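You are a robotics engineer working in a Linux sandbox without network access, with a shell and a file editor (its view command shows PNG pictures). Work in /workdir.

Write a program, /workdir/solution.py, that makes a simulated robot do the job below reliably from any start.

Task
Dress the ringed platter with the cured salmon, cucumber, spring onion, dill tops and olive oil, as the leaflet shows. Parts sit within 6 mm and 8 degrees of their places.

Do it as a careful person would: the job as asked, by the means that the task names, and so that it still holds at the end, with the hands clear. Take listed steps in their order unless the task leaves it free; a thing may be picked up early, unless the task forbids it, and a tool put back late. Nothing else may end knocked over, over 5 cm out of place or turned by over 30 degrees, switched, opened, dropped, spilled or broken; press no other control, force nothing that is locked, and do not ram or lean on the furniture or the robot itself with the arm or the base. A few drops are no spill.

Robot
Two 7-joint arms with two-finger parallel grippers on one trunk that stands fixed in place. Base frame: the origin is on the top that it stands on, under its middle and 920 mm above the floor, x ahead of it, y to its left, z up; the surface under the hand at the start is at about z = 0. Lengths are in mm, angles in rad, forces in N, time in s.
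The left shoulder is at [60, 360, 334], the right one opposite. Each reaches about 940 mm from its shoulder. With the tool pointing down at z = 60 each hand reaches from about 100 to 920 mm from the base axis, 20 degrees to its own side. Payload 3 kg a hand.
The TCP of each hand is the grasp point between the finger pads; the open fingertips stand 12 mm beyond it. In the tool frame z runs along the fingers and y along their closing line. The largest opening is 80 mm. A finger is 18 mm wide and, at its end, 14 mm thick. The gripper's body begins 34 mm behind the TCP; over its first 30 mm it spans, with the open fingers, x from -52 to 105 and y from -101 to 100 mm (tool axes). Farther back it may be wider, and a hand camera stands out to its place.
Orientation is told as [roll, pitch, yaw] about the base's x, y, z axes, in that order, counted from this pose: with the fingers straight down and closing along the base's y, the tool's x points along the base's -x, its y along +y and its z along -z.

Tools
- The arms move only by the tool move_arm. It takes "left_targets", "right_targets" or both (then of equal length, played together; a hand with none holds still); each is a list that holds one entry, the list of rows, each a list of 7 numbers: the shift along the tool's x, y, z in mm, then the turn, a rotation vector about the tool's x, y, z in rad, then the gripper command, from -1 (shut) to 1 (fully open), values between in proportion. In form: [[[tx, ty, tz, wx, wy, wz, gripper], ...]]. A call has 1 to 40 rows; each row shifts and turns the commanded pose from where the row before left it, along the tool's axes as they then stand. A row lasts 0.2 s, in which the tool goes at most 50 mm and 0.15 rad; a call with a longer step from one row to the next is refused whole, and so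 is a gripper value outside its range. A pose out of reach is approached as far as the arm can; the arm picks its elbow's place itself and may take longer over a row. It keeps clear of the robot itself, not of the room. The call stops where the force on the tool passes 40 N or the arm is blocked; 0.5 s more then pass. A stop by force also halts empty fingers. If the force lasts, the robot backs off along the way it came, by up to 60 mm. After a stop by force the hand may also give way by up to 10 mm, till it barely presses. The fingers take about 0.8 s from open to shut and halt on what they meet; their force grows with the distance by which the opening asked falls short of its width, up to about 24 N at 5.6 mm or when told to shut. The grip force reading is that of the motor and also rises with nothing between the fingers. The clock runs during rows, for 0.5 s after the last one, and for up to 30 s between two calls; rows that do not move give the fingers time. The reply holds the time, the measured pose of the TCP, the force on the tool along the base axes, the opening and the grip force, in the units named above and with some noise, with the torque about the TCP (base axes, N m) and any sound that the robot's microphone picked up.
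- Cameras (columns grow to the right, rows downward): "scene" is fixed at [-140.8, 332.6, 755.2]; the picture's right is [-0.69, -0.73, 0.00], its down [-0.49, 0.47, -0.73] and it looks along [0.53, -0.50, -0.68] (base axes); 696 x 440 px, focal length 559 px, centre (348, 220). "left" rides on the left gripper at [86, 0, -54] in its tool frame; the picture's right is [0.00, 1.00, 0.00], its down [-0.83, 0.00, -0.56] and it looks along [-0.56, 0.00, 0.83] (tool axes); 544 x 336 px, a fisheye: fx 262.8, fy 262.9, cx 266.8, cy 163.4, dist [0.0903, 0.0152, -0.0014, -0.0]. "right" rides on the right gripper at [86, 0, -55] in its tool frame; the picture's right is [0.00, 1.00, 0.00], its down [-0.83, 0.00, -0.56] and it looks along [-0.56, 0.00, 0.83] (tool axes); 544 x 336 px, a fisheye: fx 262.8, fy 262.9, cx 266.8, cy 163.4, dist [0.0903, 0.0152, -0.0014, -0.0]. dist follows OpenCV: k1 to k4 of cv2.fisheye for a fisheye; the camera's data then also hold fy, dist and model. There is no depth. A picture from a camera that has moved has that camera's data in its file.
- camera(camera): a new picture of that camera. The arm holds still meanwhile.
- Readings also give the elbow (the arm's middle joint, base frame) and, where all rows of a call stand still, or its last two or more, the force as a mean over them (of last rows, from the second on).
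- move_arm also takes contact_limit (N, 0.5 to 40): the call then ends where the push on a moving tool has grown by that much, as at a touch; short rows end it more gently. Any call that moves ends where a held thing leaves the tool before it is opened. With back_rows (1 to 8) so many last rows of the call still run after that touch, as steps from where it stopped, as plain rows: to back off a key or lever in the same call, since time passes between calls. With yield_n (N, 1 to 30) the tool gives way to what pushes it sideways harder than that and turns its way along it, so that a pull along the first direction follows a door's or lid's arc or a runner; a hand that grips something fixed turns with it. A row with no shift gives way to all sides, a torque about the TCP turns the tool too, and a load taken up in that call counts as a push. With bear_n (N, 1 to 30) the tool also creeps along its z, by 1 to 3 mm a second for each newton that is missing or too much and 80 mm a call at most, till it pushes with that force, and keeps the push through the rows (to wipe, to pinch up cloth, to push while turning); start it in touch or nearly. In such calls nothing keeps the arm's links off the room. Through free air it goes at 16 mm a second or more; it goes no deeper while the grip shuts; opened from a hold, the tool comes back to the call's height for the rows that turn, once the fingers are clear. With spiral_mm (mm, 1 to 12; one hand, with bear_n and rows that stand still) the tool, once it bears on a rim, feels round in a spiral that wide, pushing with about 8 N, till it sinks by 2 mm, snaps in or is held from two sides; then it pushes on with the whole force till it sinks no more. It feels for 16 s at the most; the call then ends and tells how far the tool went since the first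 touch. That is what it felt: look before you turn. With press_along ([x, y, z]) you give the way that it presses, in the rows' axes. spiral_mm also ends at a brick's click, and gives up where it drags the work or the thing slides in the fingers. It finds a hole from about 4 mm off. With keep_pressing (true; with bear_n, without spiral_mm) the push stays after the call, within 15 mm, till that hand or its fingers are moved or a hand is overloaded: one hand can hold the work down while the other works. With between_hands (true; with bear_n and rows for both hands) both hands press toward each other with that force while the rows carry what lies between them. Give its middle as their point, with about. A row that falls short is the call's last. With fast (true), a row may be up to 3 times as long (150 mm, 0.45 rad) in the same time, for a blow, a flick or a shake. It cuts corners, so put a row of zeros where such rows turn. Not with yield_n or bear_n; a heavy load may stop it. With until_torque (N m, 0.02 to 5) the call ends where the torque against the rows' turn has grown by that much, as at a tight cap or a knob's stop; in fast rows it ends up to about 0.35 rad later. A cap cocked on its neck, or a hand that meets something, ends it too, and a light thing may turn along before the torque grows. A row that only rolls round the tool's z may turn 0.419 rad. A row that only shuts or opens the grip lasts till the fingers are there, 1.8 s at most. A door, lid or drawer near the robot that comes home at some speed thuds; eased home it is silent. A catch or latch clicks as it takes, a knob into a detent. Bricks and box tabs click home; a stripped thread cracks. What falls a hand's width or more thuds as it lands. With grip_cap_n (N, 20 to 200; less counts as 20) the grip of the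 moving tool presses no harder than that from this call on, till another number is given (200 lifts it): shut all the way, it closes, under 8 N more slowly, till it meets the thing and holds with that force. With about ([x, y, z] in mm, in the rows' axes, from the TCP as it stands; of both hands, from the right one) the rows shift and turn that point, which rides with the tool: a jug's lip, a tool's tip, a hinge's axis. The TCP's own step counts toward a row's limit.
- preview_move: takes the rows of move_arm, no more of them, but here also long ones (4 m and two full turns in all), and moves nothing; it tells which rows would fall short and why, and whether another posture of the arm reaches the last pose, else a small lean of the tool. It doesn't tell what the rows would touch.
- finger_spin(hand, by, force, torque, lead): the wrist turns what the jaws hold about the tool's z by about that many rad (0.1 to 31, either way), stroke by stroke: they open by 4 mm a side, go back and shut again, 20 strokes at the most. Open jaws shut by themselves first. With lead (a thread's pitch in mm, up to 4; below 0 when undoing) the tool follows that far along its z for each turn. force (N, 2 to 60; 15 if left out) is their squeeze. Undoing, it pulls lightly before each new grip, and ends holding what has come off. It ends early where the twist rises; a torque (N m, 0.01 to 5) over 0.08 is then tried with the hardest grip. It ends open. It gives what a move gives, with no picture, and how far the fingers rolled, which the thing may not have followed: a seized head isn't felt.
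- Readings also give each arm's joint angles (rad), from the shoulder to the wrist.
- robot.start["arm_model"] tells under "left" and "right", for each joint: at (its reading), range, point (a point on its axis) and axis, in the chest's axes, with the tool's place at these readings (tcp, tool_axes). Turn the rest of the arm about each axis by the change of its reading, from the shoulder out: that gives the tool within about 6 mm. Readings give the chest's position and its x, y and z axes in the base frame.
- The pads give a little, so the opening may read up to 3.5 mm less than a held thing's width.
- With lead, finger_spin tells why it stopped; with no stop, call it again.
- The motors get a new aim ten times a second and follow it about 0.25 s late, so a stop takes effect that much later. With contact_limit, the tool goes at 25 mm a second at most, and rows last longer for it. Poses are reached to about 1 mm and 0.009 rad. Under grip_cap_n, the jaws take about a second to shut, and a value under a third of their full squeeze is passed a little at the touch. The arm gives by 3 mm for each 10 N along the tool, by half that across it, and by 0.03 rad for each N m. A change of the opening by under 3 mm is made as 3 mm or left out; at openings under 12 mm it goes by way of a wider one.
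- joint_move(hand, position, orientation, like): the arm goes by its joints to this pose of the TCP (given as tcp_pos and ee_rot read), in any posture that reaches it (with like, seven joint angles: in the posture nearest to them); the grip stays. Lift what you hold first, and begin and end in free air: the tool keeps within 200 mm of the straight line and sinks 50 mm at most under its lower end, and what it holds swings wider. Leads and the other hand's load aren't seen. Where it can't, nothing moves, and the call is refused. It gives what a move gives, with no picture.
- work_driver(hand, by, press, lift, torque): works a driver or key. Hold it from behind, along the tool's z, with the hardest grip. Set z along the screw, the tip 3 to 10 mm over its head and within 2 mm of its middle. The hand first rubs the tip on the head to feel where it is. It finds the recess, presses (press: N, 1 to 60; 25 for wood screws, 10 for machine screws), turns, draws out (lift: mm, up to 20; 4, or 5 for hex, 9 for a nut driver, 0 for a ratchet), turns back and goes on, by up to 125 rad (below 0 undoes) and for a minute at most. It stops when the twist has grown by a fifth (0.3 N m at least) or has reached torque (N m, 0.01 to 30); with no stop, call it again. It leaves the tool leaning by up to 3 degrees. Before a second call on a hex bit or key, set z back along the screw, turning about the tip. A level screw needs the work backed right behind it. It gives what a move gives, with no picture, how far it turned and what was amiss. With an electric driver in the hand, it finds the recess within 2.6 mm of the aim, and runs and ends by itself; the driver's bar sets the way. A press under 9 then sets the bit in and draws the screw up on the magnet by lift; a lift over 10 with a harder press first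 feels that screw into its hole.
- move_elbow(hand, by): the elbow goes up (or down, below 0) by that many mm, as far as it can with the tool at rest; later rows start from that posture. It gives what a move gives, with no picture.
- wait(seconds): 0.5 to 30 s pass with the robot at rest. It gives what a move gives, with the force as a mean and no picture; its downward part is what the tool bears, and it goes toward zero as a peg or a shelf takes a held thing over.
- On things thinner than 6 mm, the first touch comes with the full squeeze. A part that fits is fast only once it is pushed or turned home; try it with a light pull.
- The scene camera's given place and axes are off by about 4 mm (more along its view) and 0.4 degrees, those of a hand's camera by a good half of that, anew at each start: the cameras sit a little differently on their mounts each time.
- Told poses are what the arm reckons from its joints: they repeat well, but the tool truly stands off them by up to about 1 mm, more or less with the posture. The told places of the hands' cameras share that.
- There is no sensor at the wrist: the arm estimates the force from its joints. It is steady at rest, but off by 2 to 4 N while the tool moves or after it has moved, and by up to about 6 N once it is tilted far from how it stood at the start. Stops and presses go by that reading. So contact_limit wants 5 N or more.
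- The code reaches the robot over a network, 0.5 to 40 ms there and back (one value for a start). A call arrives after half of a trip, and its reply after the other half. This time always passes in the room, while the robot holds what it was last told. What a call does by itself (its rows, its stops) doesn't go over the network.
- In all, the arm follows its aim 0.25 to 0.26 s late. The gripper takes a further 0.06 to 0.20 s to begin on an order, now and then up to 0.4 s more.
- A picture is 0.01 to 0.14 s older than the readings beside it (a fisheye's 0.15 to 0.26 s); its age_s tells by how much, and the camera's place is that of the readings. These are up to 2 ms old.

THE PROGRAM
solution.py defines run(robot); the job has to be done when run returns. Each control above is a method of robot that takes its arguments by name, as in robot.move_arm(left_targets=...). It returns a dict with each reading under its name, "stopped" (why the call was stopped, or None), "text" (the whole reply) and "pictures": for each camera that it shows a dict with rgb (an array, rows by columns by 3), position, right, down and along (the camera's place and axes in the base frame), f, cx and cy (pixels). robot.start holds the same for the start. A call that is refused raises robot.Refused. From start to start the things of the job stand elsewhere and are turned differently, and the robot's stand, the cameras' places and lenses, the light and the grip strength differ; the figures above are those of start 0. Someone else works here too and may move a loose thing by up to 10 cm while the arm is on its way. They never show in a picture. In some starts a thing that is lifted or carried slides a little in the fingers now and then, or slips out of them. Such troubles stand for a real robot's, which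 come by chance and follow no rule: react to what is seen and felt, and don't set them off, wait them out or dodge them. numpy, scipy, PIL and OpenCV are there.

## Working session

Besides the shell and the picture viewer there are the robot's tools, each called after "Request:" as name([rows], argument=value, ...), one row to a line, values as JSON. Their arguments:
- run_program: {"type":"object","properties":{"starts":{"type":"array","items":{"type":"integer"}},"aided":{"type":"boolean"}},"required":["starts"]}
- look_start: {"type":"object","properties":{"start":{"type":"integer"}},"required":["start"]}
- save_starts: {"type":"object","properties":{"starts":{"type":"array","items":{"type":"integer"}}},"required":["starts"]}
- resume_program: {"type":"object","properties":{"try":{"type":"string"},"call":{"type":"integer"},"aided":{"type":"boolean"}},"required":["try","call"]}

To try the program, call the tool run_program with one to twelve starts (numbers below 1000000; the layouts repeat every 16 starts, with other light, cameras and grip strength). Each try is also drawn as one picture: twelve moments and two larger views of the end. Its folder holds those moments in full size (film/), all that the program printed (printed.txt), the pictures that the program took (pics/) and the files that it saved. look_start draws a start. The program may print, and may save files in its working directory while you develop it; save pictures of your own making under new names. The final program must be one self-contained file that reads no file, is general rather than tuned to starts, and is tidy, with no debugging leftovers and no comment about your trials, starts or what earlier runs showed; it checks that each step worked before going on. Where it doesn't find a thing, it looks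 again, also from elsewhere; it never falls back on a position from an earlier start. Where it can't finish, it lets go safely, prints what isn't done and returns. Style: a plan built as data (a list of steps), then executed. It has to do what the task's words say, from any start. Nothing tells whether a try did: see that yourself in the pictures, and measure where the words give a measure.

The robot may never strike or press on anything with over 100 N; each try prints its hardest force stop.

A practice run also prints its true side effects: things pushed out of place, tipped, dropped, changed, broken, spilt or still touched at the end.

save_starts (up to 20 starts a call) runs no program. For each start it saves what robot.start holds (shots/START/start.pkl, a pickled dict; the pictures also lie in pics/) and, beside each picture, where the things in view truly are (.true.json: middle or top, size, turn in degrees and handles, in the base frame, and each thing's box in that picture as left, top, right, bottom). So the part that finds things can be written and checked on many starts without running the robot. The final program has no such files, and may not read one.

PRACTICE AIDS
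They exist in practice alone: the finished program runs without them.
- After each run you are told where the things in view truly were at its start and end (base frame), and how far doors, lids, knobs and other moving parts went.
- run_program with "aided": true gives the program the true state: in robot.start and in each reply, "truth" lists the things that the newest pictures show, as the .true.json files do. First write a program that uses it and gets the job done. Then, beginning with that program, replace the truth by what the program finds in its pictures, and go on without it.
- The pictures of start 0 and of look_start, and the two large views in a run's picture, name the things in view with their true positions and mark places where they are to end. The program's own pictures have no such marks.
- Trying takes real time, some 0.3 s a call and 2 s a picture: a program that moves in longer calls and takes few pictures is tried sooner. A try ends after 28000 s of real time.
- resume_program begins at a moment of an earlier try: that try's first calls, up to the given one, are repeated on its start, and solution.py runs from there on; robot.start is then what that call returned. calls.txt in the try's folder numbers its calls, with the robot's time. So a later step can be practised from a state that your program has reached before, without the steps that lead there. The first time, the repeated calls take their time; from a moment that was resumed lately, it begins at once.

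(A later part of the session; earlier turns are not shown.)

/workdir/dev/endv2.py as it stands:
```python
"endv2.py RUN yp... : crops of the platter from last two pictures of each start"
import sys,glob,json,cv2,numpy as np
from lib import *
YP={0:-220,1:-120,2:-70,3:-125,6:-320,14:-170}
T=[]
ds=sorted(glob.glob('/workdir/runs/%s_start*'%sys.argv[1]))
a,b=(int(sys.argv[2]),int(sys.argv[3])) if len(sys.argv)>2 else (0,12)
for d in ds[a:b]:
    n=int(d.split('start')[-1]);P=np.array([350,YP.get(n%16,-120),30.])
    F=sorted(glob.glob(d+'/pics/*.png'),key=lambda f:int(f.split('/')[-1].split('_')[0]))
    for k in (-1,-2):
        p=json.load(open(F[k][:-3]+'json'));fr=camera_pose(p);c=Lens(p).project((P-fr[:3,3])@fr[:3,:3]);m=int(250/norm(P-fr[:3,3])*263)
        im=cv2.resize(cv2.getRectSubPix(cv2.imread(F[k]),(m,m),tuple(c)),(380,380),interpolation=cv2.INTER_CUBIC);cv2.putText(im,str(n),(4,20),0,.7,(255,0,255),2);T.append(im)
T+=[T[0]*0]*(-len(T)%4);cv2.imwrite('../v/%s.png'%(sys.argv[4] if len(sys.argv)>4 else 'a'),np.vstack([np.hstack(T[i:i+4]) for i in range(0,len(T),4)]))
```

Request:
run_program(starts=[328,329,330,331,332,333,334,335,336,337,338,339])

```text
start 328: the program ran to its end; ended at 1481 s after 1117 calls; force stops 0; side effects: none; picture: runs/087_start328/film.png
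truly, at the start (base frame, mm): ringed platter middle [350.0, -170.0, 7.0], turned -90.0 degrees; cucumber cup middle [203.0, 76.0, 21.0], turned 11.0 degrees; salmon roll middle [191.0, -461.0, 19.0], turned -120.0 degrees; dill top middle [512.0, -97.0, 6.0], turned 22.0 degrees; cucumber ribbon curl middle [620.0, 89.0, 14.0], turned 120.0 degrees; spring onion brush middle [498.0, 112.0, 37.0], turned -88.0 degrees; cucumber cup middle [425.0, -1.0, 13.0], turned 41.0 degrees; salmon roll middle [510.0, -307.0, 15.0], turned 73.0 degrees; dill top middle [391.0, 90.0, 6.0], turned 115.0 degrees; cucumber ribbon curl middle [304.0, 36.0, 22.0], turned -94.0 degrees; spring onion brush middle [500.0, 48.0, 37.0], turned -88.0 degrees; cucumber cup middle [175.0, -147.0, 13.0], turned -26.0 degrees; salmon roll middle [454.0, -426.0, 15.0], turned 60.0 degrees; dill top middle [501.0, -185.0, 6.0], turned -20.0 degrees; cucumber ribbon curl middle [188.0, -270.0, 14.0], turned -155.0 degrees; spring onion brush middle [503.0, -16.0, 37.0], turned -88.0 degrees
truly, at the end (base frame, mm): ringed platter middle [350.0, -170.0, 7.0], turned -90.0 degrees; cucumber cup middle [318.0, -229.0, 22.0], turned 136.0 degrees; salmon roll middle [316.0, -230.0, 33.0], turned -156.0 degrees; dill top middle [313.0, -112.0, 54.0], turned -150.0 degrees; cucumber ribbon curl middle [384.0, -228.0, 23.0], turned 47.0 degrees; spring onion brush middle [385.0, -228.0, 41.0], turned -119.0 degrees; cucumber cup middle [421.0, -168.0, 22.0], turned 30.0 degrees; salmon roll middle [420.0, -169.0, 33.0], turned 98.0 degrees; dill top middle [311.0, -229.0, 54.0], turned -160.0 degrees; cucumber ribbon curl middle [383.0, -110.0, 23.0], turned -109.0 degrees; spring onion brush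 middle [283.0, -169.0, 41.0], turned 41.0 degrees; cucumber cup middle [319.0, -111.0, 22.0], turned -171.0 degrees; salmon roll middle [318.0, -111.0, 33.0], turned 112.0 degrees; dill top middle [415.0, -169.0, 54.0], turned -150.0 degrees; cucumber ribbon curl middle [282.0, -169.0, 23.0], turned 152.0 degrees; spring onion brush middle [382.0, -110.0, 41.0], turned -104.0 degrees

start 329: the program ran to its end; ended at 1653 s after 1292 calls; force stops 0; side effects: none; picture: runs/087_start329/film.png
truly, at the start (base frame, mm): ringed platter middle [350.0, -220.0, 7.0], turned -90.0 degrees; cucumber cup middle [212.0, 59.0, 21.0], turned -90.0 degrees; salmon roll middle [510.0, -367.0, 15.0], turned -37.0 degrees; dill top middle [598.0, 102.0, 6.0], turned 103.0 degrees; cucumber ribbon curl middle [389.0, -32.0, 14.0], turned 86.0 degrees; spring onion brush middle [495.0, 38.0, 37.0], turned -90.0 degrees; cucumber cup middle [176.0, -227.0, 13.0], turned -109.0 degrees; salmon roll middle [191.0, -299.0, 15.0], turned -73.0 degrees; dill top middle [466.0, 70.0, 22.0], turned 31.0 degrees; cucumber ribbon curl middle [313.0, -13.0, 19.0], turned 60.0 degrees; spring onion brush middle [495.0, -26.0, 37.0], turned -90.0 degrees; cucumber cup middle [212.0, -69.0, 21.0], turned -40.0 degrees; salmon roll middle [277.0, -538.0, 14.0], turned -179.0 degrees; dill top middle [596.0, 14.0, 6.0], turned -180.0 degrees; cucumber ribbon curl middle [516.0, -184.0, 14.0], turned 109.0 degrees; spring onion brush middle [495.0, -90.0, 37.0], turned -90.0 degrees
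truly, at the end (base frame, mm): ringed platter middle [350.0, -220.0, 7.0], turned -90.0 degrees; cucumber cup middle [318.0, -277.0, 22.0], turned 10.0 degrees; salmon roll middle [420.0, -221.0, 33.0], turned -10.0 degrees; dill top middle [313.0, -277.0, 54.0], turned -160.0 degrees; cucumber ribbon curl middle [385.0, -161.0, 23.0], turned 111.0 degrees; spring onion brush middle [384.0, -279.0, 41.0], turned -110.0 degrees; cucumber cup middle [421.0, -220.0, 22.0], turned 45.0 degrees; salmon roll middle [318.0, -160.0, 33.0], turned -63.0 degrees; dill top middle [314.0, -159.0, 54.0], turned 163.0 degrees; cucumber ribbon curl middle [283.0, -219.0, 23.0], turned 60.0 degrees; spring onion brush middle [284.0, -219.0, 41.0], turned 58.0 degrees; cucumber cup middle [319.0, -161.0, 22.0], turned -89.0 degrees; salmon roll middle [318.0, -278.0, 33.0], turned -169.0 degrees; dill top middle [415.0, -221.0, 54.0], turned -151.0 degrees; cucumber ribbon curl middle [384.0, -279.0, 23.0], turned 129.0 degrees; spring onion brush middle [386.0, -161.0, 41.0], turned -104.0 degrees

start 330: the program ran to its end; ended at 1524 s after 1126 calls; force stops 0; side effects: none; picture: runs/087_start330/film.png
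truly, at the start (base frame, mm): ringed platter middle [350.0, -120.0, 7.0], turned -90.0 degrees; cucumber cup middle [269.0, 145.0, 21.0], turned 144.0 degrees; salmon roll middle [500.0, -216.0, 15.0], turned -93.0 degrees; dill top middle [624.0, 143.0, 6.0], turned -67.0 degrees; cucumber ribbon curl middle [348.0, 132.0, 14.0], turned 114.0 degrees; spring onion brush middle [506.0, 143.0, 37.0], turned -88.0 degrees; cucumber cup middle [168.0, 8.0, 18.0], turned 116.0 degrees; salmon roll middle [354.0, -317.0, 23.0], turned 173.0 degrees; dill top middle [418.0, 124.0, 6.0], turned 13.0 degrees; cucumber ribbon curl middle [516.0, -99.0, 14.0], turned 142.0 degrees; spring onion brush middle [509.0, 79.0, 37.0], turned -88.0 degrees; cucumber cup middle [186.0, -146.0, 13.0], turned -37.0 degrees; salmon roll middle [490.0, -289.0, 15.0], turned -11.0 degrees; dill top middle [403.0, 64.0, 6.0], turned -83.0 degrees; cucumber ribbon curl middle [271.0, 55.0, 22.0], turned 34.0 degrees; spring onion brush middle [511.0, 15.0, 37.0], turned -88.0 degrees
truly, at the end (base frame, mm): ringed platter middle [350.0, -120.0, 7.0], turned -90.0 degrees; cucumber cup middle [319.0, -178.0, 22.0], turned 105.0 degrees; salmon roll middle [421.0, -120.0, 33.0], turned -78.0 degrees; dill top middle [313.0, -179.0, 54.0], turned -150.0 degrees; cucumber ribbon curl middle [384.0, -179.0, 23.0], turned 60.0 degrees; spring onion brush middle [384.0, -180.0, 41.0], turned -126.0 degrees; cucumber cup middle [319.0, -60.0, 22.0], turned 118.0 degrees; salmon roll middle [318.0, -62.0, 33.0], turned -159.0 degrees; dill top middle [313.0, -62.0, 54.0], turned -141.0 degrees; cucumber ribbon curl middle [384.0, -61.0, 23.0], turned 126.0 degrees; spring onion brush middle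 [283.0, -121.0, 41.0], turned -91.0 degrees; cucumber cup middle [421.0, -120.0, 22.0], turned 90.0 degrees; salmon roll middle [318.0, -179.0, 33.0], turned 38.0 degrees; dill top middle [417.0, -117.0, 54.0], turned 180.0 degrees; cucumber ribbon curl middle [283.0, -120.0, 23.0], turned -19.0 degrees; spring onion brush middle [385.0, -60.0, 41.0], turned -80.0 degrees

start 331: the program ran to its end; ended at 1858 s after 1391 calls; force stops 0; side effects: none; picture: runs/087_start331/film.png
truly, at the start (base frame, mm): ringed platter middle [350.0, -220.0, 7.0], turned -90.0 degrees; cucumber cup middle [196.0, 31.0, 21.0], turned -169.0 degrees; salmon roll middle [350.0, -542.0, 14.0], turned 3.0 degrees; dill top middle [573.0, 15.0, 6.0], turned 115.0 degrees; cucumber ribbon curl middle [353.0, 33.0, 14.0], turned -81.0 degrees; spring onion brush middle [495.0, 38.0, 37.0], turned -90.0 degrees; cucumber cup middle [276.0, 9.0, 21.0], turned 79.0 degrees; salmon roll middle [171.0, -457.0, 15.0], turned 14.0 degrees; dill top middle [440.0, -62.0, 6.0], turned 118.0 degrees; cucumber ribbon curl middle [200.0, -157.0, 14.0], turned 91.0 degrees; spring onion brush middle [495.0, -26.0, 37.0], turned -90.0 degrees; cucumber cup middle [362.0, -41.0, 13.0], turned 128.0 degrees; salmon roll middle [462.0, -452.0, 15.0], turned -171.0 degrees; dill top middle [423.0, 42.0, 6.0], turned 20.0 degrees; cucumber ribbon curl middle [273.0, -69.0, 22.0], turned 50.0 degrees; spring onion brush middle [495.0, -90.0, 37.0], turned -90.0 degrees
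truly, at the end (base frame, mm): ringed platter middle [350.0, -220.0, 7.0], turned -90.0 degrees; cucumber cup middle [318.0, -278.0, 22.0], turned -35.0 degrees; salmon roll middle [317.0, -279.0, 33.0], turned 152.0 degrees; dill top middle [311.0, -277.0, 54.0], turned -165.0 degrees; cucumber ribbon curl middle [384.0, -279.0, 23.0], turned -124.0 degrees; spring onion brush middle [384.0, -279.0, 41.0], turned -133.0 degrees; cucumber cup middle [317.0, -159.0, 22.0], turned 56.0 degrees; salmon roll middle [316.0, -160.0, 33.0], turned 121.0 degrees; dill top middle [413.0, -223.0, 54.0], turned -123.0 degrees; cucumber ribbon curl middle [282.0, -219.0, 23.0], turned 120.0 degrees; spring onion brush middle [282.0, -219.0, 41.0], turned 36.0 degrees; cucumber cup middle [418.0, -218.0, 22.0], turned 110.0 degrees; salmon roll middle [417.0, -220.0, 33.0], turned -132.0 degrees; dill top middle [312.0, -161.0, 54.0], turned -144.0 degrees; cucumber ribbon curl middle [384.0, -161.0, 23.0], turned 8.0 degrees; spring onion brush middle [383.0, -160.0, 41.0], turned -87.0 degrees

start 332: the program ran to its end; ended at 1383 s after 1086 calls; force stops 0; side effects: none; picture: runs/087_start332/film.png
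truly, at the start (base frame, mm): ringed platter middle [350.0, -120.0, 7.0], turned -90.0 degrees; cucumber cup middle [200.0, 109.0, 21.0], turned -49.0 degrees; salmon roll middle [507.0, -298.0, 15.0], turned 121.0 degrees; dill top middle [516.0, 168.0, 6.0], turned 99.0 degrees; cucumber ribbon curl middle [380.0, 63.0, 14.0], turned -10.0 degrees; spring onion brush middle [462.0, 175.0, 37.0], turned -93.0 degrees; cucumber cup middle [173.0, -143.0, 13.0], turned -145.0 degrees; salmon roll middle [171.0, -268.0, 15.0], turned -4.0 degrees; dill top middle [516.0, -126.0, 6.0], turned 144.0 degrees; cucumber ribbon curl middle [299.0, 79.0, 22.0], turned 3.0 degrees; spring onion brush middle [458.0, 111.0, 37.0], turned -93.0 degrees; cucumber cup middle [287.0, 150.0, 21.0], turned 56.0 degrees; salmon roll middle [412.0, -271.0, 23.0], turned 45.0 degrees; dill top middle [384.0, 148.0, 6.0], turned -38.0 degrees; cucumber ribbon curl middle [189.0, -61.0, 14.0], turned 24.0 degrees; spring onion brush middle [455.0, 47.0, 37.0], turned -93.0 degrees
truly, at the end (base frame, mm): ringed platter middle [350.0, -120.0, 7.0], turned -90.0 degrees; cucumber cup middle [318.0, -59.0, 22.0], turned -78.0 degrees; salmon roll middle [317.0, -180.0, 33.0], turned 149.0 degrees; dill top middle [314.0, -181.0, 54.0], turned -161.0 degrees; cucumber ribbon curl middle [384.0, -61.0, 23.0], turned 23.0 degrees; spring onion brush middle [384.0, -180.0, 41.0], turned -108.0 degrees; cucumber cup middle [421.0, -119.0, 22.0], turned -69.0 degrees; salmon roll middle [317.0, -60.0, 33.0], turned 35.0 degrees; dill top middle [416.0, -122.0, 54.0], turned -141.0 degrees; cucumber ribbon curl middle [384.0, -180.0, 23.0], turned -52.0 degrees; spring onion brush middle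 [280.0, -121.0, 41.0], turned -96.0 degrees; cucumber cup middle [318.0, -178.0, 22.0], turned 5.0 degrees; salmon roll middle [420.0, -121.0, 33.0], turned 70.0 degrees; dill top middle [312.0, -61.0, 54.0], turned -140.0 degrees; cucumber ribbon curl middle [281.0, -120.0, 23.0], turned -6.0 degrees; spring onion brush middle [385.0, -61.0, 41.0], turned -109.0 degrees

start 333: the program ran to its end; ended at 1471 s after 1108 calls; force stops 0; side effects: none; picture: runs/087_start333/film.png
truly, at the start (base frame, mm): ringed platter middle [350.0, -120.0, 7.0], turned -90.0 degrees; cucumber cup middle [212.0, 159.0, 21.0], turned -90.0 degrees; salmon roll middle [183.0, -313.0, 23.0], turned -119.0 degrees; dill top middle [596.0, 86.0, 6.0], turned 79.0 degrees; cucumber ribbon curl middle [420.0, 134.0, 14.0], turned 51.0 degrees; spring onion brush middle [495.0, 138.0, 37.0], turned -90.0 degrees; cucumber cup middle [212.0, 95.0, 21.0], turned -65.0 degrees; salmon roll middle [426.0, -305.0, 15.0], turned 102.0 degrees; dill top middle [339.0, 148.0, 6.0], turned 43.0 degrees; cucumber ribbon curl middle [394.0, 53.0, 14.0], turned -173.0 degrees; spring onion brush middle [495.0, 74.0, 37.0], turned -90.0 degrees; cucumber cup middle [189.0, -72.0, 13.0], turned -80.0 degrees; salmon roll middle [512.0, -102.0, 15.0], turned 33.0 degrees; dill top middle [612.0, 193.0, 6.0], turned 138.0 degrees; cucumber ribbon curl middle [320.0, 43.0, 18.0], turned -99.0 degrees; spring onion brush middle [495.0, 10.0, 37.0], turned -90.0 degrees
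truly, at the end (base frame, mm): ringed platter middle [350.0, -120.0, 7.0], turned -90.0 degrees; cucumber cup middle [318.0, -179.0, 22.0], turned -117.0 degrees; salmon roll middle [317.0, -179.0, 33.0], turned 180.0 degrees; dill top middle [416.0, -120.0, 54.0], turned 180.0 degrees; cucumber ribbon curl middle [384.0, -180.0, 23.0], turned 29.0 degrees; spring onion brush middle [385.0, -179.0, 41.0], turned -104.0 degrees; cucumber cup middle [319.0, -60.0, 22.0], turned -57.0 degrees; salmon roll middle [318.0, -60.0, 33.0], turned 145.0 degrees; dill top middle [312.0, -61.0, 54.0], turned -141.0 degrees; cucumber ribbon curl middle [384.0, -61.0, 23.0], turned -125.0 degrees; spring onion brush middle [281.0, -119.0, 41.0], turned -85.0 degrees; cucumber cup middle [421.0, -120.0, 22.0], turned -131.0 degrees; salmon roll middle [420.0, -121.0, 33.0], turned 61.0 degrees; dill top middle [314.0, -176.0, 54.0], turned 159.0 degrees; cucumber ribbon curl middle [281.0, -120.0, 23.0], turned 88.0 degrees; spring onion brush middle [384.0, -60.0, 41.0], turned -76.0 degrees

start 334: the program ran to its end; ended at 1690 s after 1260 calls; force stops 1, the hardest at 40 N; side effects: none; picture: runs/087_start334/film.png
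truly, at the start (base frame, mm): ringed platter middle [350.0, -170.0, 7.0], turned -90.0 degrees; cucumber cup middle [212.0, 109.0, 21.0], turned -90.0 degrees; salmon roll middle [171.0, -335.0, 15.0], turned 32.0 degrees; dill top middle [537.0, 42.0, 6.0], turned -31.0 degrees; cucumber ribbon curl middle [273.0, 109.0, 22.0], turned -90.0 degrees; spring onion brush middle [495.0, 88.0, 37.0], turned -90.0 degrees; cucumber cup middle [176.0, -6.0, 21.0], turned 72.0 degrees; salmon roll middle [180.0, -445.0, 15.0], turned 158.0 degrees; dill top middle [680.0, 84.0, 6.0], turned -67.0 degrees; cucumber ribbon curl middle [321.0, 10.0, 18.0], turned -15.0 degrees; spring onion brush middle [495.0, 24.0, 37.0], turned -90.0 degrees; cucumber cup middle [411.0, 39.0, 13.0], turned -31.0 degrees; salmon roll middle [360.0, -433.0, 23.0], turned -172.0 degrees; dill top middle [454.0, 135.0, 6.0], turned 173.0 degrees; cucumber ribbon curl middle [178.0, -157.0, 14.0], turned -107.0 degrees; spring onion brush middle [495.0, -40.0, 37.0], turned -90.0 degrees
truly, at the end (base frame, mm): ringed platter middle [350.0, -170.0, 7.0], turned -90.0 degrees; cucumber cup middle [318.0, -228.0, 22.0], turned 51.0 degrees; salmon roll middle [317.0, -112.0, 33.0], turned 69.0 degrees; dill top middle [415.0, -166.0, 54.0], turned 175.0 degrees; cucumber ribbon curl middle [384.0, -230.0, 23.0], turned -120.0 degrees; spring onion brush middle [385.0, -230.0, 41.0], turned -118.0 degrees; cucumber cup middle [318.0, -110.0, 22.0], turned -168.0 degrees; salmon roll middle [317.0, -229.0, 33.0], turned 168.0 degrees; dill top middle [312.0, -229.0, 54.0], turned -160.0 degrees; cucumber ribbon curl middle [385.0, -110.0, 23.0], turned 49.0 degrees; spring onion brush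 middle [282.0, -170.0, 41.0], turned 48.0 degrees; cucumber cup middle [421.0, -170.0, 22.0], turned -42.0 degrees; salmon roll middle [419.0, -171.0, 33.0], turned -131.0 degrees; dill top middle [313.0, -113.0, 54.0], turned -140.0 degrees; cucumber ribbon curl middle [282.0, -170.0, 23.0], turned -100.0 degrees; spring onion brush middle [385.0, -111.0, 41.0], turned -102.0 degrees
the olive oil dish on the middle ring: the olive oil dish is not where it was
the dill top on ring 5: it did not sit well in the fingers

start 335: the program ran to its end; ended at 1537 s after 1163 calls; force stops 0; side effects: none; picture: runs/087_start335/film.png
truly, at the start (base frame, mm): ringed platter middle [350.0, -120.0, 7.0], turned -90.0 degrees; cucumber cup middle [212.0, 159.0, 21.0], turned -90.0 degrees; salmon roll middle [489.0, -283.0, 15.0], turned -1.0 degrees; dill top middle [593.0, 116.0, 6.0], turned 75.0 degrees; cucumber ribbon curl middle [280.0, 130.0, 22.0], turned -177.0 degrees; spring onion brush middle [498.0, 138.0, 37.0], turned -89.0 degrees; cucumber cup middle [386.0, 153.0, 13.0], turned 90.0 degrees; salmon roll middle [260.0, -343.0, 23.0], turned -169.0 degrees; dill top middle [397.0, 70.0, 6.0], turned 69.0 degrees; cucumber ribbon curl middle [180.0, -173.0, 14.0], turned 61.0 degrees; spring onion brush middle [499.0, 74.0, 37.0], turned -89.0 degrees; cucumber cup middle [187.0, 45.0, 21.0], turned 44.0 degrees; salmon roll middle [444.0, -300.0, 15.0], turned 175.0 degrees; dill top middle [525.0, -221.0, 6.0], turned -118.0 degrees; cucumber ribbon curl middle [312.0, 47.0, 20.0], turned -11.0 degrees; spring onion brush middle [501.0, 10.0, 37.0], turned -89.0 degrees
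truly, at the end (base frame, mm): ringed platter middle [350.0, -120.0, 7.0], turned -90.0 degrees; cucumber cup middle [318.0, -61.0, 22.0], turned -129.0 degrees; salmon roll middle [419.0, -120.0, 33.0], turned 19.0 degrees; dill top middle [311.0, -180.0, 54.0], turned -158.0 degrees; cucumber ribbon curl middle [384.0, -179.0, 23.0], turned 113.0 degrees; spring onion brush middle [384.0, -180.0, 41.0], turned -126.0 degrees; cucumber cup middle [318.0, -180.0, 22.0], turned -29.0 degrees; salmon roll middle [316.0, -181.0, 33.0], turned -47.0 degrees; dill top middle [313.0, -64.0, 54.0], turned -140.0 degrees; cucumber ribbon curl middle [283.0, -120.0, 23.0], turned -104.0 degrees; spring onion brush middle [283.0, -120.0, 41.0], turned -100.0 degrees; cucumber cup middle [421.0, -120.0, 22.0], turned -51.0 degrees; salmon roll middle [318.0, -63.0, 33.0], turned -136.0 degrees; dill top middle [414.0, -117.0, 54.0], turned 180.0 degrees; cucumber ribbon curl middle [384.0, -61.0, 23.0], turned 50.0 degrees; spring onion brush middle [384.0, -62.0, 41.0], turned -91.0 degrees
the cucumber cup on ring 1: the cucumber cup is not where it was

start 336: the program ran to its end; ended at 1655 s after 1267 calls; force stops 0; side effects: none; picture: runs/087_start336/film.png
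truly, at the start (base frame, mm): ringed platter middle [350.0, -220.0, 7.0], turned -90.0 degrees; cucumber cup middle [212.0, 59.0, 21.0], turned -90.0 degrees; salmon roll middle [254.0, -463.0, 23.0], turned -114.0 degrees; dill top middle [574.0, 72.0, 6.0], turned 127.0 degrees; cucumber ribbon curl middle [411.0, 10.0, 14.0], turned 14.0 degrees; spring onion brush middle [495.0, 38.0, 37.0], turned -90.0 degrees; cucumber cup middle [322.0, -66.0, 17.0], turned -176.0 degrees; salmon roll middle [186.0, -335.0, 14.0], turned 8.0 degrees; dill top middle [501.0, -139.0, 6.0], turned 79.0 degrees; cucumber ribbon curl middle [193.0, -112.0, 19.0], turned 158.0 degrees; spring onion brush middle [495.0, -26.0, 37.0], turned -90.0 degrees; cucumber cup middle [181.0, -247.0, 13.0], turned 95.0 degrees; salmon roll middle [469.0, -391.0, 15.0], turned 18.0 degrees; dill top middle [493.0, -328.0, 6.0], turned 35.0 degrees; cucumber ribbon curl middle [345.0, -1.0, 14.0], turned 5.0 degrees; spring onion brush middle [495.0, -90.0, 37.0], turned -90.0 degrees
truly, at the end (base frame, mm): ringed platter middle [350.0, -220.0, 7.0], turned -90.0 degrees; cucumber cup middle [317.0, -279.0, 22.0], turned 24.0 degrees; salmon roll middle [316.0, -279.0, 33.0], turned -71.0 degrees; dill top middle [311.0, -279.0, 54.0], turned -160.0 degrees; cucumber ribbon curl middle [385.0, -279.0, 23.0], turned -4.0 degrees; spring onion brush middle [386.0, -279.0, 41.0], turned -122.0 degrees; cucumber cup middle [421.0, -220.0, 22.0], turned 111.0 degrees; salmon roll middle [318.0, -163.0, 33.0], turned 137.0 degrees; dill top middle [415.0, -222.0, 54.0], turned -150.0 degrees; cucumber ribbon curl middle [282.0, -221.0, 23.0], turned -108.0 degrees; spring onion brush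 middle [282.0, -221.0, 41.0], turned 44.0 degrees; cucumber cup middle [318.0, -161.0, 22.0], turned -102.0 degrees; salmon roll middle [420.0, -222.0, 33.0], turned 46.0 degrees; dill top middle [314.0, -164.0, 54.0], turned -139.0 degrees; cucumber ribbon curl middle [385.0, -162.0, 23.0], turned -14.0 degrees; spring onion brush middle [386.0, -162.0, 41.0], turned -107.0 degrees

start 337: the program ran to its end; ended at 1459 s after 1107 calls; force stops 0; side effects: none; picture: runs/087_start337/film.png
truly, at the start (base frame, mm): ringed platter middle [350.0, -120.0, 7.0], turned -90.0 degrees; cucumber cup middle [175.0, -95.0, 13.0], turned -100.0 degrees; salmon roll middle [248.0, -438.0, 15.0], turned 76.0 degrees; dill top middle [548.0, 189.0, 6.0], turned 168.0 degrees; cucumber ribbon curl middle [273.0, 159.0, 22.0], turned -90.0 degrees; spring onion brush middle [495.0, 138.0, 37.0], turned -90.0 degrees; cucumber cup middle [190.0, 149.0, 21.0], turned -101.0 degrees; salmon roll middle [203.0, -200.0, 15.0], turned -179.0 degrees; dill top middle [393.0, 139.0, 6.0], turned 6.0 degrees; cucumber ribbon curl middle [337.0, 94.0, 14.0], turned -174.0 degrees; spring onion brush middle [495.0, 74.0, 37.0], turned -90.0 degrees; cucumber cup middle [420.0, 41.0, 13.0], turned -56.0 degrees; salmon roll middle [242.0, -323.0, 23.0], turned -83.0 degrees; dill top middle [512.0, -203.0, 6.0], turned -102.0 degrees; cucumber ribbon curl middle [378.0, -281.0, 22.0], turned 80.0 degrees; spring onion brush middle [495.0, 10.0, 37.0], turned -90.0 degrees
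truly, at the end (base frame, mm): ringed platter middle [350.0, -120.0, 7.0], turned -90.0 degrees; cucumber cup middle [318.0, -61.0, 22.0], turned -172.0 degrees; salmon roll middle [317.0, -179.0, 33.0], turned -118.0 degrees; dill top middle [316.0, -178.0, 54.0], turned 151.0 degrees; cucumber ribbon curl middle [385.0, -179.0, 23.0], turned -143.0 degrees; spring onion brush middle [385.0, -179.0, 41.0], turned -118.0 degrees; cucumber cup middle [319.0, -179.0, 22.0], turned -134.0 degrees; salmon roll middle [418.0, -121.0, 33.0], turned -144.0 degrees; dill top middle [313.0, -65.0, 54.0], turned -129.0 degrees; cucumber ribbon curl middle [385.0, -61.0, 23.0], turned -174.0 degrees; spring onion brush middle [282.0, -121.0, 41.0], turned -88.0 degrees; cucumber cup middle [420.0, -120.0, 22.0], turned -57.0 degrees; salmon roll middle [317.0, -63.0, 33.0], turned -23.0 degrees; dill top middle [413.0, -119.0, 54.0], turned 179.0 degrees; cucumber ribbon curl middle [282.0, -121.0, 23.0], turned 63.0 degrees; spring onion brush middle [385.0, -61.0, 41.0], turned -89.0 degrees

start 338: the program ran to its end; ended at 1787 s after 1298 calls; force stops 0; side effects: none; picture: runs/087_start338/film.png
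truly, at the start (base frame, mm): ringed platter middle [350.0, -70.0, 7.0], turned -90.0 degrees; cucumber cup middle [212.0, 209.0, 21.0], turned -90.0 degrees; salmon roll middle [175.0, -121.0, 15.0], turned 57.0 degrees; dill top middle [621.0, 189.0, 6.0], turned -107.0 degrees; cucumber ribbon curl middle [189.0, -42.0, 14.0], turned 118.0 degrees; spring onion brush middle [477.0, 207.0, 37.0], turned -88.0 degrees; cucumber cup middle [380.0, 193.0, 13.0], turned -138.0 degrees; salmon roll middle [413.0, -228.0, 14.0], turned -81.0 degrees; dill top middle [504.0, -18.0, 6.0], turned 155.0 degrees; cucumber ribbon curl middle [273.0, 145.0, 22.0], turned -20.0 degrees; spring onion brush middle [479.0, 143.0, 37.0], turned -88.0 degrees; cucumber cup middle [212.0, 81.0, 21.0], turned -40.0 degrees; salmon roll middle [495.0, -94.0, 15.0], turned 44.0 degrees; dill top middle [504.0, -151.0, 6.0], turned -12.0 degrees; cucumber ribbon curl middle [273.0, 81.0, 22.0], turned 50.0 degrees; spring onion brush middle [481.0, 79.0, 37.0], turned -88.0 degrees
truly, at the end (base frame, mm): ringed platter middle [350.0, -70.0, 7.0], turned -90.0 degrees; cucumber cup middle [316.0, -8.0, 22.0], turned -112.0 degrees; salmon roll middle [316.0, -9.0, 33.0], turned 57.0 degrees; dill top middle [314.0, -126.0, 54.0], turned -171.0 degrees; cucumber ribbon curl middle [283.0, -68.0, 23.0], turned 168.0 degrees; spring onion brush middle [383.0, -130.0, 41.0], turned -102.0 degrees; cucumber cup middle [318.0, -128.0, 22.0], turned -134.0 degrees; salmon roll middle [319.0, -128.0, 33.0], turned 158.0 degrees; dill top middle [417.0, -71.0, 54.0], turned -171.0 degrees; cucumber ribbon curl middle [384.0, -129.0, 23.0], turned -17.0 degrees; spring onion brush middle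 [283.0, -68.0, 41.0], turned -121.0 degrees; cucumber cup middle [420.0, -70.0, 22.0], turned -76.0 degrees; salmon roll middle [418.0, -70.0, 33.0], turned 54.0 degrees; dill top middle [314.0, -12.0, 54.0], turned -109.0 degrees; cucumber ribbon curl middle [385.0, -11.0, 23.0], turned 34.0 degrees; spring onion brush middle [385.0, -12.0, 41.0], turned -84.0 degrees
the cucumber cup on ring 3: the cucumber cup is not where it was

start 339: the program ran to its end; ended at 1494 s after 1127 calls; force stops 0; side effects: none; picture: runs/087_start339/film.png
truly, at the start (base frame, mm): ringed platter middle [346.0, -125.0, 7.0], turned -90.0 degrees; cucumber cup middle [424.0, 61.0, 13.0], turned 153.0 degrees; salmon roll middle [481.0, -317.0, 15.0], turned -171.0 degrees; dill top middle [588.0, 167.0, 6.0], turned -166.0 degrees; cucumber ribbon curl middle [432.0, 153.0, 14.0], turned -95.0 degrees; spring onion brush middle [495.0, 138.0, 37.0], turned -90.0 degrees; cucumber cup middle [212.0, 95.0, 21.0], turned -65.0 degrees; salmon roll middle [235.0, -407.0, 23.0], turned 20.0 degrees; dill top middle [360.0, 98.0, 6.0], turned -152.0 degrees; cucumber ribbon curl middle [313.0, 158.0, 19.0], turned -178.0 degrees; spring onion brush middle [495.0, 74.0, 37.0], turned -90.0 degrees; cucumber cup middle [212.0, 31.0, 21.0], turned -40.0 degrees; salmon roll middle [316.0, -367.0, 23.0], turned -130.0 degrees; dill top middle [356.0, 30.0, 6.0], turned -147.0 degrees; cucumber ribbon curl middle [175.0, -90.0, 14.0], turned -85.0 degrees; spring onion brush middle [495.0, 10.0, 37.0], turned -90.0 degrees
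truly, at the end (base frame, mm): ringed platter middle [346.0, -125.0, 7.0], turned -90.0 degrees; cucumber cup middle [417.0, -124.0, 22.0], turned 175.0 degrees; salmon roll middle [415.0, -125.0, 33.0], turned -152.0 degrees; dill top middle [308.0, -184.0, 54.0], turned -156.0 degrees; cucumber ribbon curl middle [380.0, -185.0, 23.0], turned 134.0 degrees; spring onion brush middle [380.0, -184.0, 41.0], turned -119.0 degrees; cucumber cup middle [315.0, -184.0, 22.0], turned 81.0 degrees; salmon roll middle [313.0, -185.0, 33.0], turned 167.0 degrees; dill top middle [310.0, -69.0, 54.0], turned -140.0 degrees; cucumber ribbon curl middle [278.0, -125.0, 23.0], turned 96.0 degrees; spring onion brush middle [278.0, -125.0, 41.0], turned -89.0 degrees; cucumber cup middle [315.0, -66.0, 22.0], turned -31.0 degrees; salmon roll middle [315.0, -67.0, 33.0], turned 138.0 degrees; dill top middle [411.0, -124.0, 54.0], turned 179.0 degrees; cucumber ribbon curl middle [381.0, -66.0, 23.0], turned -164.0 degrees; spring onion brush middle [381.0, -66.0, 41.0], turned -89.0 degrees
the cucumber cup on ring 5: the cucumber cup is not where it was
the cucumber curl on ring 6: it has slipped out of the fingers
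```

```bash
cd /workdir/dev; cp ../solution.py final_087.py; cp -r src src_087; cat tol84.py | cut -c1-260 | head -60; python3 endv2.py 087 0 6 e1; python3 endv2.py 087 6 12 e2; ls ../runs/087_start334; cat ../runs/087_start3*/printed.txt | cut -c1-200 | head -30
```

```text
import numpy as np
D={316:((350,-120),"c318,-62 s318,-179 d313,-177,-171 k384,-61 o385,-179 c419,-118 s317,-63 d414,-120,-137 k385,-179 o281,-121 c319,-179 s419,-119 d312,-63,-140 k281,-120 o384,-61"),
317:((350,-120),"c318,-179 s317,-179 d416,-117,180 k384,-179 o384,-180 c318,-59 s317,-60 d313,-62,-140 k384,-61 o283,-120 c421,-120 s420,-120 d314,-174,150 k282,-120 o383,-60"),
318:((350,-170),"c318,-229 s318,-112 d415,-169,179 k384,-229 o384,-228 c319,-110 s317,-229 d312,-228,-152 k385,-112 o283,-171 c421,-170 s419,-170 d313,-113,-140 k283,-170 o384,-111"),
319:((350,-120),"c319,-179 s419,-119 d312,-179,-157 k384,-179 o384,-180 c421,-120 s317,-180 d314,-62,-141 k282,-120 o282,-119 c318,-60 s319,-62 d415,-117,180 k384,-60 o384,-61"),
320:((350,-220),"c318,-278 s318,-279 d313,-278,-160 k384,-278 o385,-278 c421,-220 s318,-161 d415,-221,-150 k283,-220 o283,-220 c319,-161 s419,-220 d313,-161,-151 k385,-161 o385,-162"),
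321:((350,-120),"c420,-120 s319,-180 d314,-179,-160 k383,-179 o384,-178 c318,-62 s418,-121 d313,-64,-141 k383,-61 o282,-121 c319,-178 s318,-63 d414,-118,179 k283,-120 o383,-61"),
322:((350,-70),"c319,-128 s317,-12 d313,-127,-161 k282,-71 o384,-129 c319,-12 s318,-128 d417,-71,-140 k384,-129 o283,-70 c421,-70 s421,-70 d312,-13,-140 k385,-12 o385,-11"),
323:((346,-125),"c417,-124 s415,-125 d308,-183,-160 k381,-183 o380,-183 c315,-183 s314,-183 d308,-65,-140 k279,-123 o278,-124 c315,-64 s313,-65 d411,-122,-180 k380,-65 o380,-65"),
324:((350,-120),"c318,-177 s421,-120 d312,-178,-150 k383,-61 o384,-178 c318,-60 s317,-61 d415,-121,-140 k282,-120 o282,-120 c420,-119 s317,-178 d312,-62,-140 k384,-178 o383,-60"),
325:((350,-120),"c317,-59 s316,-59 d313,-61,-148 k386,-60 o385,-180 c318,-179 s318,-180 d312,-179,-158 k384,-180 o282,-121 c421,-120 s419,-121 d414,-119,-180 k282,-120 o386,-60"),
326:((350,-320),"c318,-259 s317,-260 d313,-262,-130 k386,-262 o384,-378 c319,-379 s418,-321 d315,-375,160 k383,-379 o282,-322 c420,-320 s318,-379 d414,-323,-129 k283,-321 o386,-262")}
R=68*np.array([(np.cos(a),np.sin(a)) for a in np.arange(6)*np.pi/3])
for n,(p,s) in D.items():
    w={};box=0
    for t in s.split():
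        v=np.array(t[1:].split(','),float);x=v[:2]-p
        if t[0]=='d':
            box=max(box,np.linalg.norm(R-x,axis=1).min())
            a=np.radians(v[2]);x=x-np.array([[np.cos(a),-np.sin(a)],[np.sin(a),np.cos(a)]])@(1.6,-2.45)
        w[t[0]]=max(w.get(t[0],0),np.linalg.norm(R-x,axis=1).min())
    print(n,{k:round(float(v),1) for k,v in w.items()},'dill box',round(box,1))
calls.txt
film
film.png
pics
printed.txt
solution.py
the olive oil dish on the middle ring: the olive oil dish is not where it was
the dill top on ring 5: it did not sit well in the fingers
the cucumber cup on ring 1: the cucumber cup is not where it was
the cucumber cup on ring 3: the cucumber cup is not where it was
the cucumber cup on ring 5: the cucumber cup is not where it was
the cucumber curl on ring 6: it has slipped out of the fingers
```

```bash
cd /workdir/dev; cat > tol87.py <<'E'
import numpy as np
D={328:((350,-170),"c318,-229 s316,-230 d313,-112,-150 k384,-228 o385,-228 c421,-168 s420,-169 d311,-229,-160 k383,-110 o283,-169 c319,-111 s318,-111 d415,-169,-150 k282,-169 o382,-110"),
329:((350,-220),"c318,-277 s420,-221 d313,-277,-160 k385,-161 o384,-279 c421,-220 s318,-160 d314,-159,163 k283,-219 o284,-219 c319,-161 s318,-278 d415,-221,-151 k384,-279 o386,-161"),
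330:((350,-120),"c319,-178 s421,-120 d313,-179,-150 k384,-179 o384,-180 c319,-60 s318,-62 d313,-62,-141 k384,-61 o283,-121 c421,-120 s318,-179 d417,-117,180 k283,-120 o385,-60"),
331:((350,-220),"c318,-278 s317,-279 d311,-277,-165 k384,-279 o384,-279 c317,-159 s316,-160 d413,-223,-123 k282,-219 o282,-219 c418,-218 s417,-220 d312,-161,-144 k384,-161 o383,-160"),
332:((350,-120),"c318,-59 s317,-180 d314,-181,-161 k384,-61 o384,-180 c421,-119 s317,-60 d416,-122,-141 k384,-180 o280,-121 c318,-178 s420,-121 d312,-61,-140 k281,-120 o385,-61"),
333:((350,-120),"c318,-179 s317,-179 d416,-120,180 k384,-180 o385,-179 c319,-60 s318,-60 d312,-61,-141 k384,-61 o281,-119 c421,-120 s420,-121 d314,-176,159 k281,-120 o384,-60"),
334:((350,-170),"c318,-228 s317,-112 d415,-166,175 k384,-230 o385,-230 c318,-110 s317,-229 d312,-229,-160 k385,-110 o282,-170 c421,-170 s419,-171 d313,-113,-140 k282,-170 o385,-111"),
335:((350,-120),"c318,-61 s419,-120 d311,-180,-158 k384,-179 o384,-180 c318,-180 s316,-181 d313,-64,-140 k283,-120 o283,-120 c421,-120 s318,-63 d414,-117,180 k384,-61 o384,-62"),
336:((350,-220),"c317,-279 s316,-279 d311,-279,-160 k385,-279 o386,-279 c421,-220 s318,-163 d415,-222,-150 k282,-221 o282,-221 c318,-161 s420,-222 d314,-164,-139 k385,-162 o386,-162"),
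337:((350,-120),"c318,-61 s317,-179 d316,-178,151 k385,-179 o385,-179 c319,-179 s418,-121 d313,-65,-129 k385,-61 o282,-121 c420,-120 s317,-63 d413,-119,179 k282,-121 o385,-61"),
338:((350,-70),"c316,-8 s316,-9 d314,-126,-171 k283,-68 o383,-130 c318,-128 s319,-128 d417,-71,-171 k384,-129 o283,-68 c420,-70 s418,-70 d314,-12,-109 k385,-11 o385,-12"),
339:((346,-125),"c417,-124 s415,-125 d308,-184,-156 k380,-185 o380,-184 c315,-184 s313,-185 d310,-69,-140 k278,-125 o278,-125 c315,-66 s315,-67 d411,-124,179 k381,-66 o381,-66")}
E
sed -n '/^R=68/,$p' tol84.py >> tol87.py; python3 tol87.py; grep -n -i "force on the tool pass\|40 N\|blocked\|refus" ../runs/087_start334/calls.txt | cut -c1-300 | head; head -3 ../runs/087_start334/calls.txt | cut -c1-300
```

```text
328 {'c': 3.6, 's': 2.2, 'd': 3.2, 'k': 1.5, 'o': 2.3} dill box 5.0
329 {'c': 3.0, 's': 2.3, 'd': 2.4, 'k': 1.4, 'o': 2.2} dill box 3.5
330 {'c': 3.2, 's': 3.0, 'd': 1.8, 'k': 1.0, 'o': 1.5} dill box 3.2
331 {'c': 2.3, 's': 1.1, 'd': 3.6, 'k': 1.0, 'o': 1.5} dill box 5.8
332 {'c': 3.2, 's': 2.2, 'd': 3.9, 'k': 1.1, 'o': 2.2} dill box 4.0
333 {'c': 3.2, 's': 2.3, 'd': 2.5, 'k': 1.1, 'o': 1.4} dill box 4.0
334 {'c': 3.0, 's': 1.4, 'd': 2.7, 'k': 1.5, 'o': 1.5} dill box 5.0
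335 {'c': 3.0, 's': 2.8, 'd': 3.8, 'k': 1.0, 'o': 1.1} dill box 5.1
336 {'c': 3.0, 's': 2.8, 'd': 3.8, 'k': 1.3, 'o': 2.2} dill box 5.0
337 {'c': 3.0, 's': 2.1, 'd': 4.2, 'k': 1.0, 'o': 1.0} dill box 5.1
338 {'c': 3.1, 's': 3.1, 'd': 3.3, 'k': 2.2, 'o': 2.2} dill box 3.5
339 {'c': 3.2, 's': 3.1, 'd': 3.8, 'k': 1.1, 'o': 1.0} dill box 4.0
1 2.9 s joint_move
2 5.0 s joint_move
3 6.0 s wait
```

View /workdir/v/e1.png

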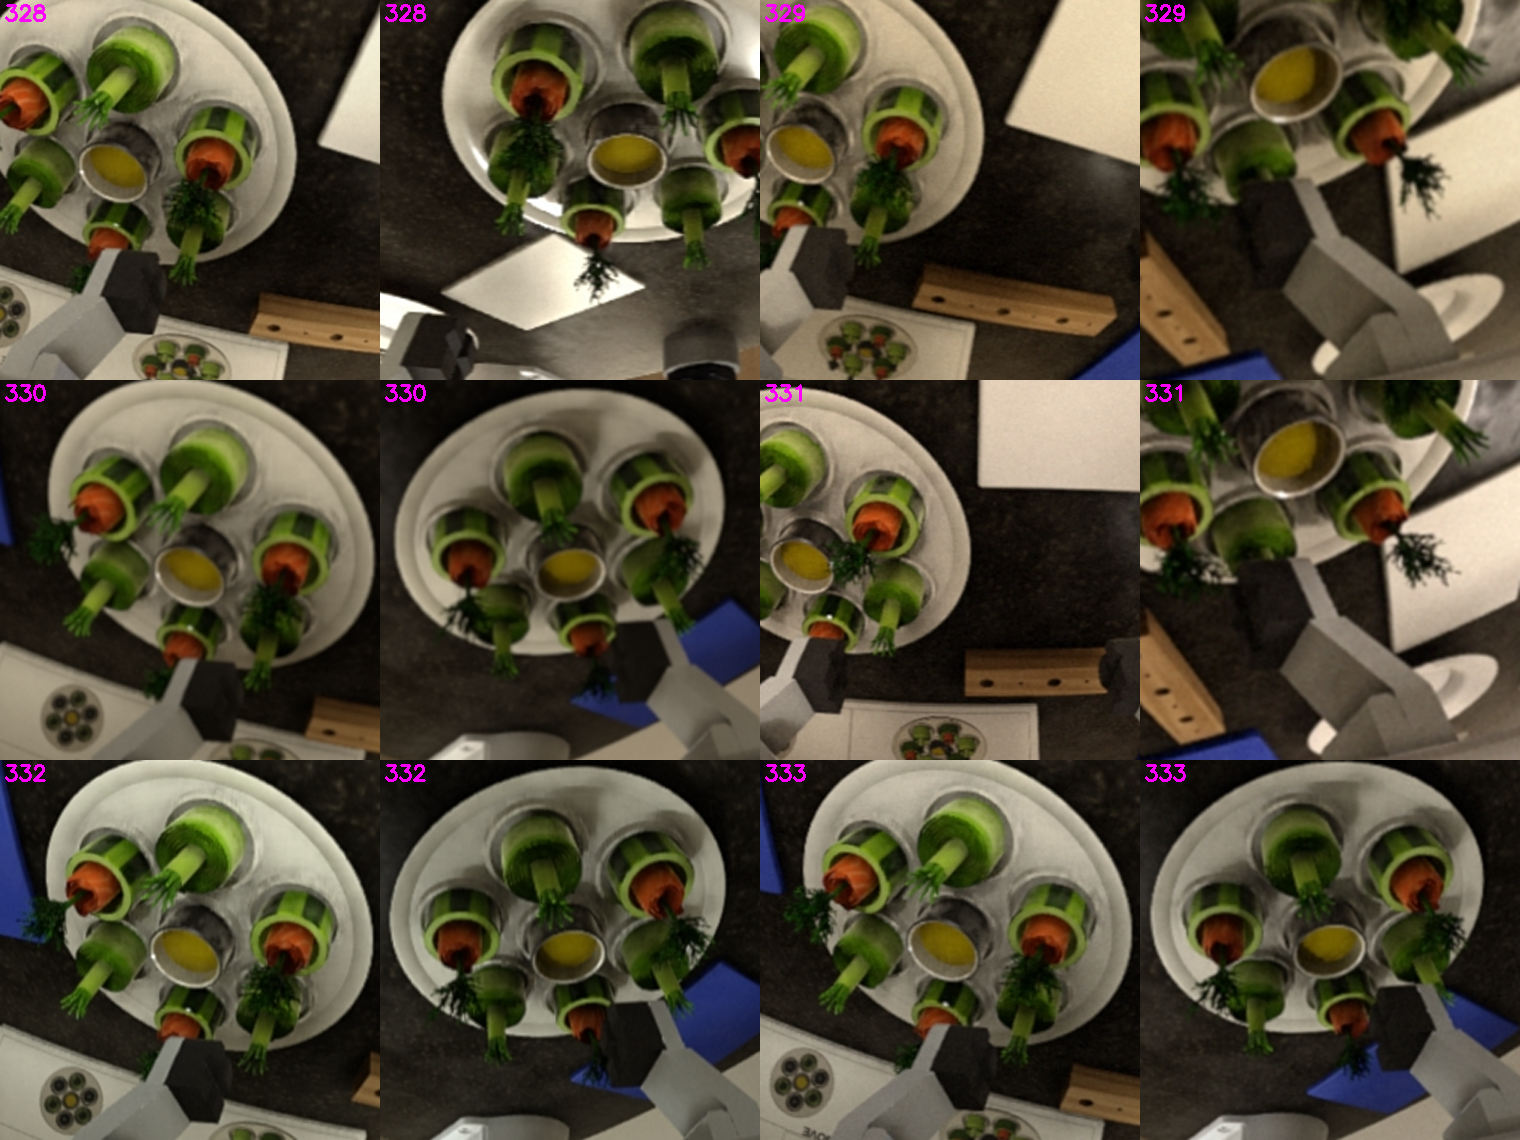

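View /workdir/v/e2.png

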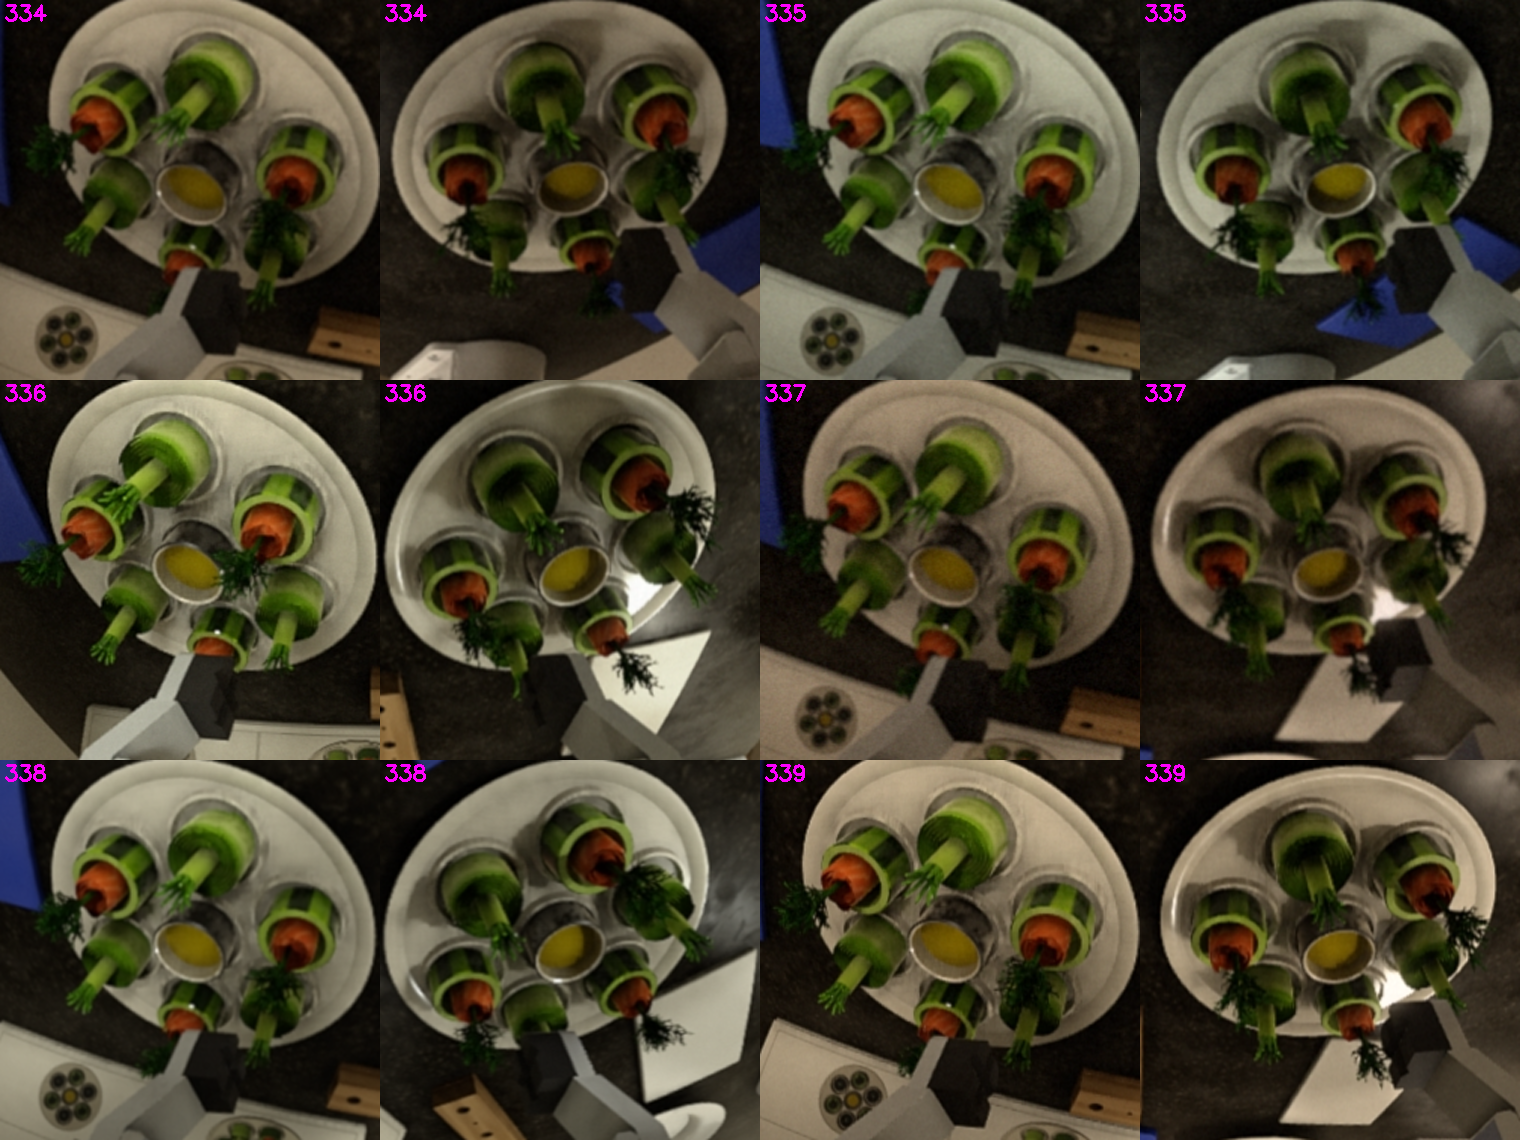

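```bash
cd /workdir/runs/087_start334; awk '{$1="";$2="";$3=""; print}' calls.txt | cut -c1-110 | sed 's/[0-9.]\+/N/g' | sort | uniq -c | sort -rn | head -12; grep -n -i "stop\|force" calls.txt | cut -c1-260 | head -20; ls pics | wc -l; ls pics | head -8; ls film; cmp /workdir/solution.py solution.py && echo same
```

```text
    433    move_arm
    305    joint_move
    272    wait
    247    camera
500
000_left.json
000_left.png
000_right.json
000_right.png
000_scene.json
000_scene.png
005_right.json
005_right.png
00_0s.png
01_49s.png
02_91s.png
03_179s.png
04_280s.png
05_388s.png
06_600s.png
07_783s.png
08_964s.png
09_1192s.png
10_1393s.png
11_1690s.png
same
```

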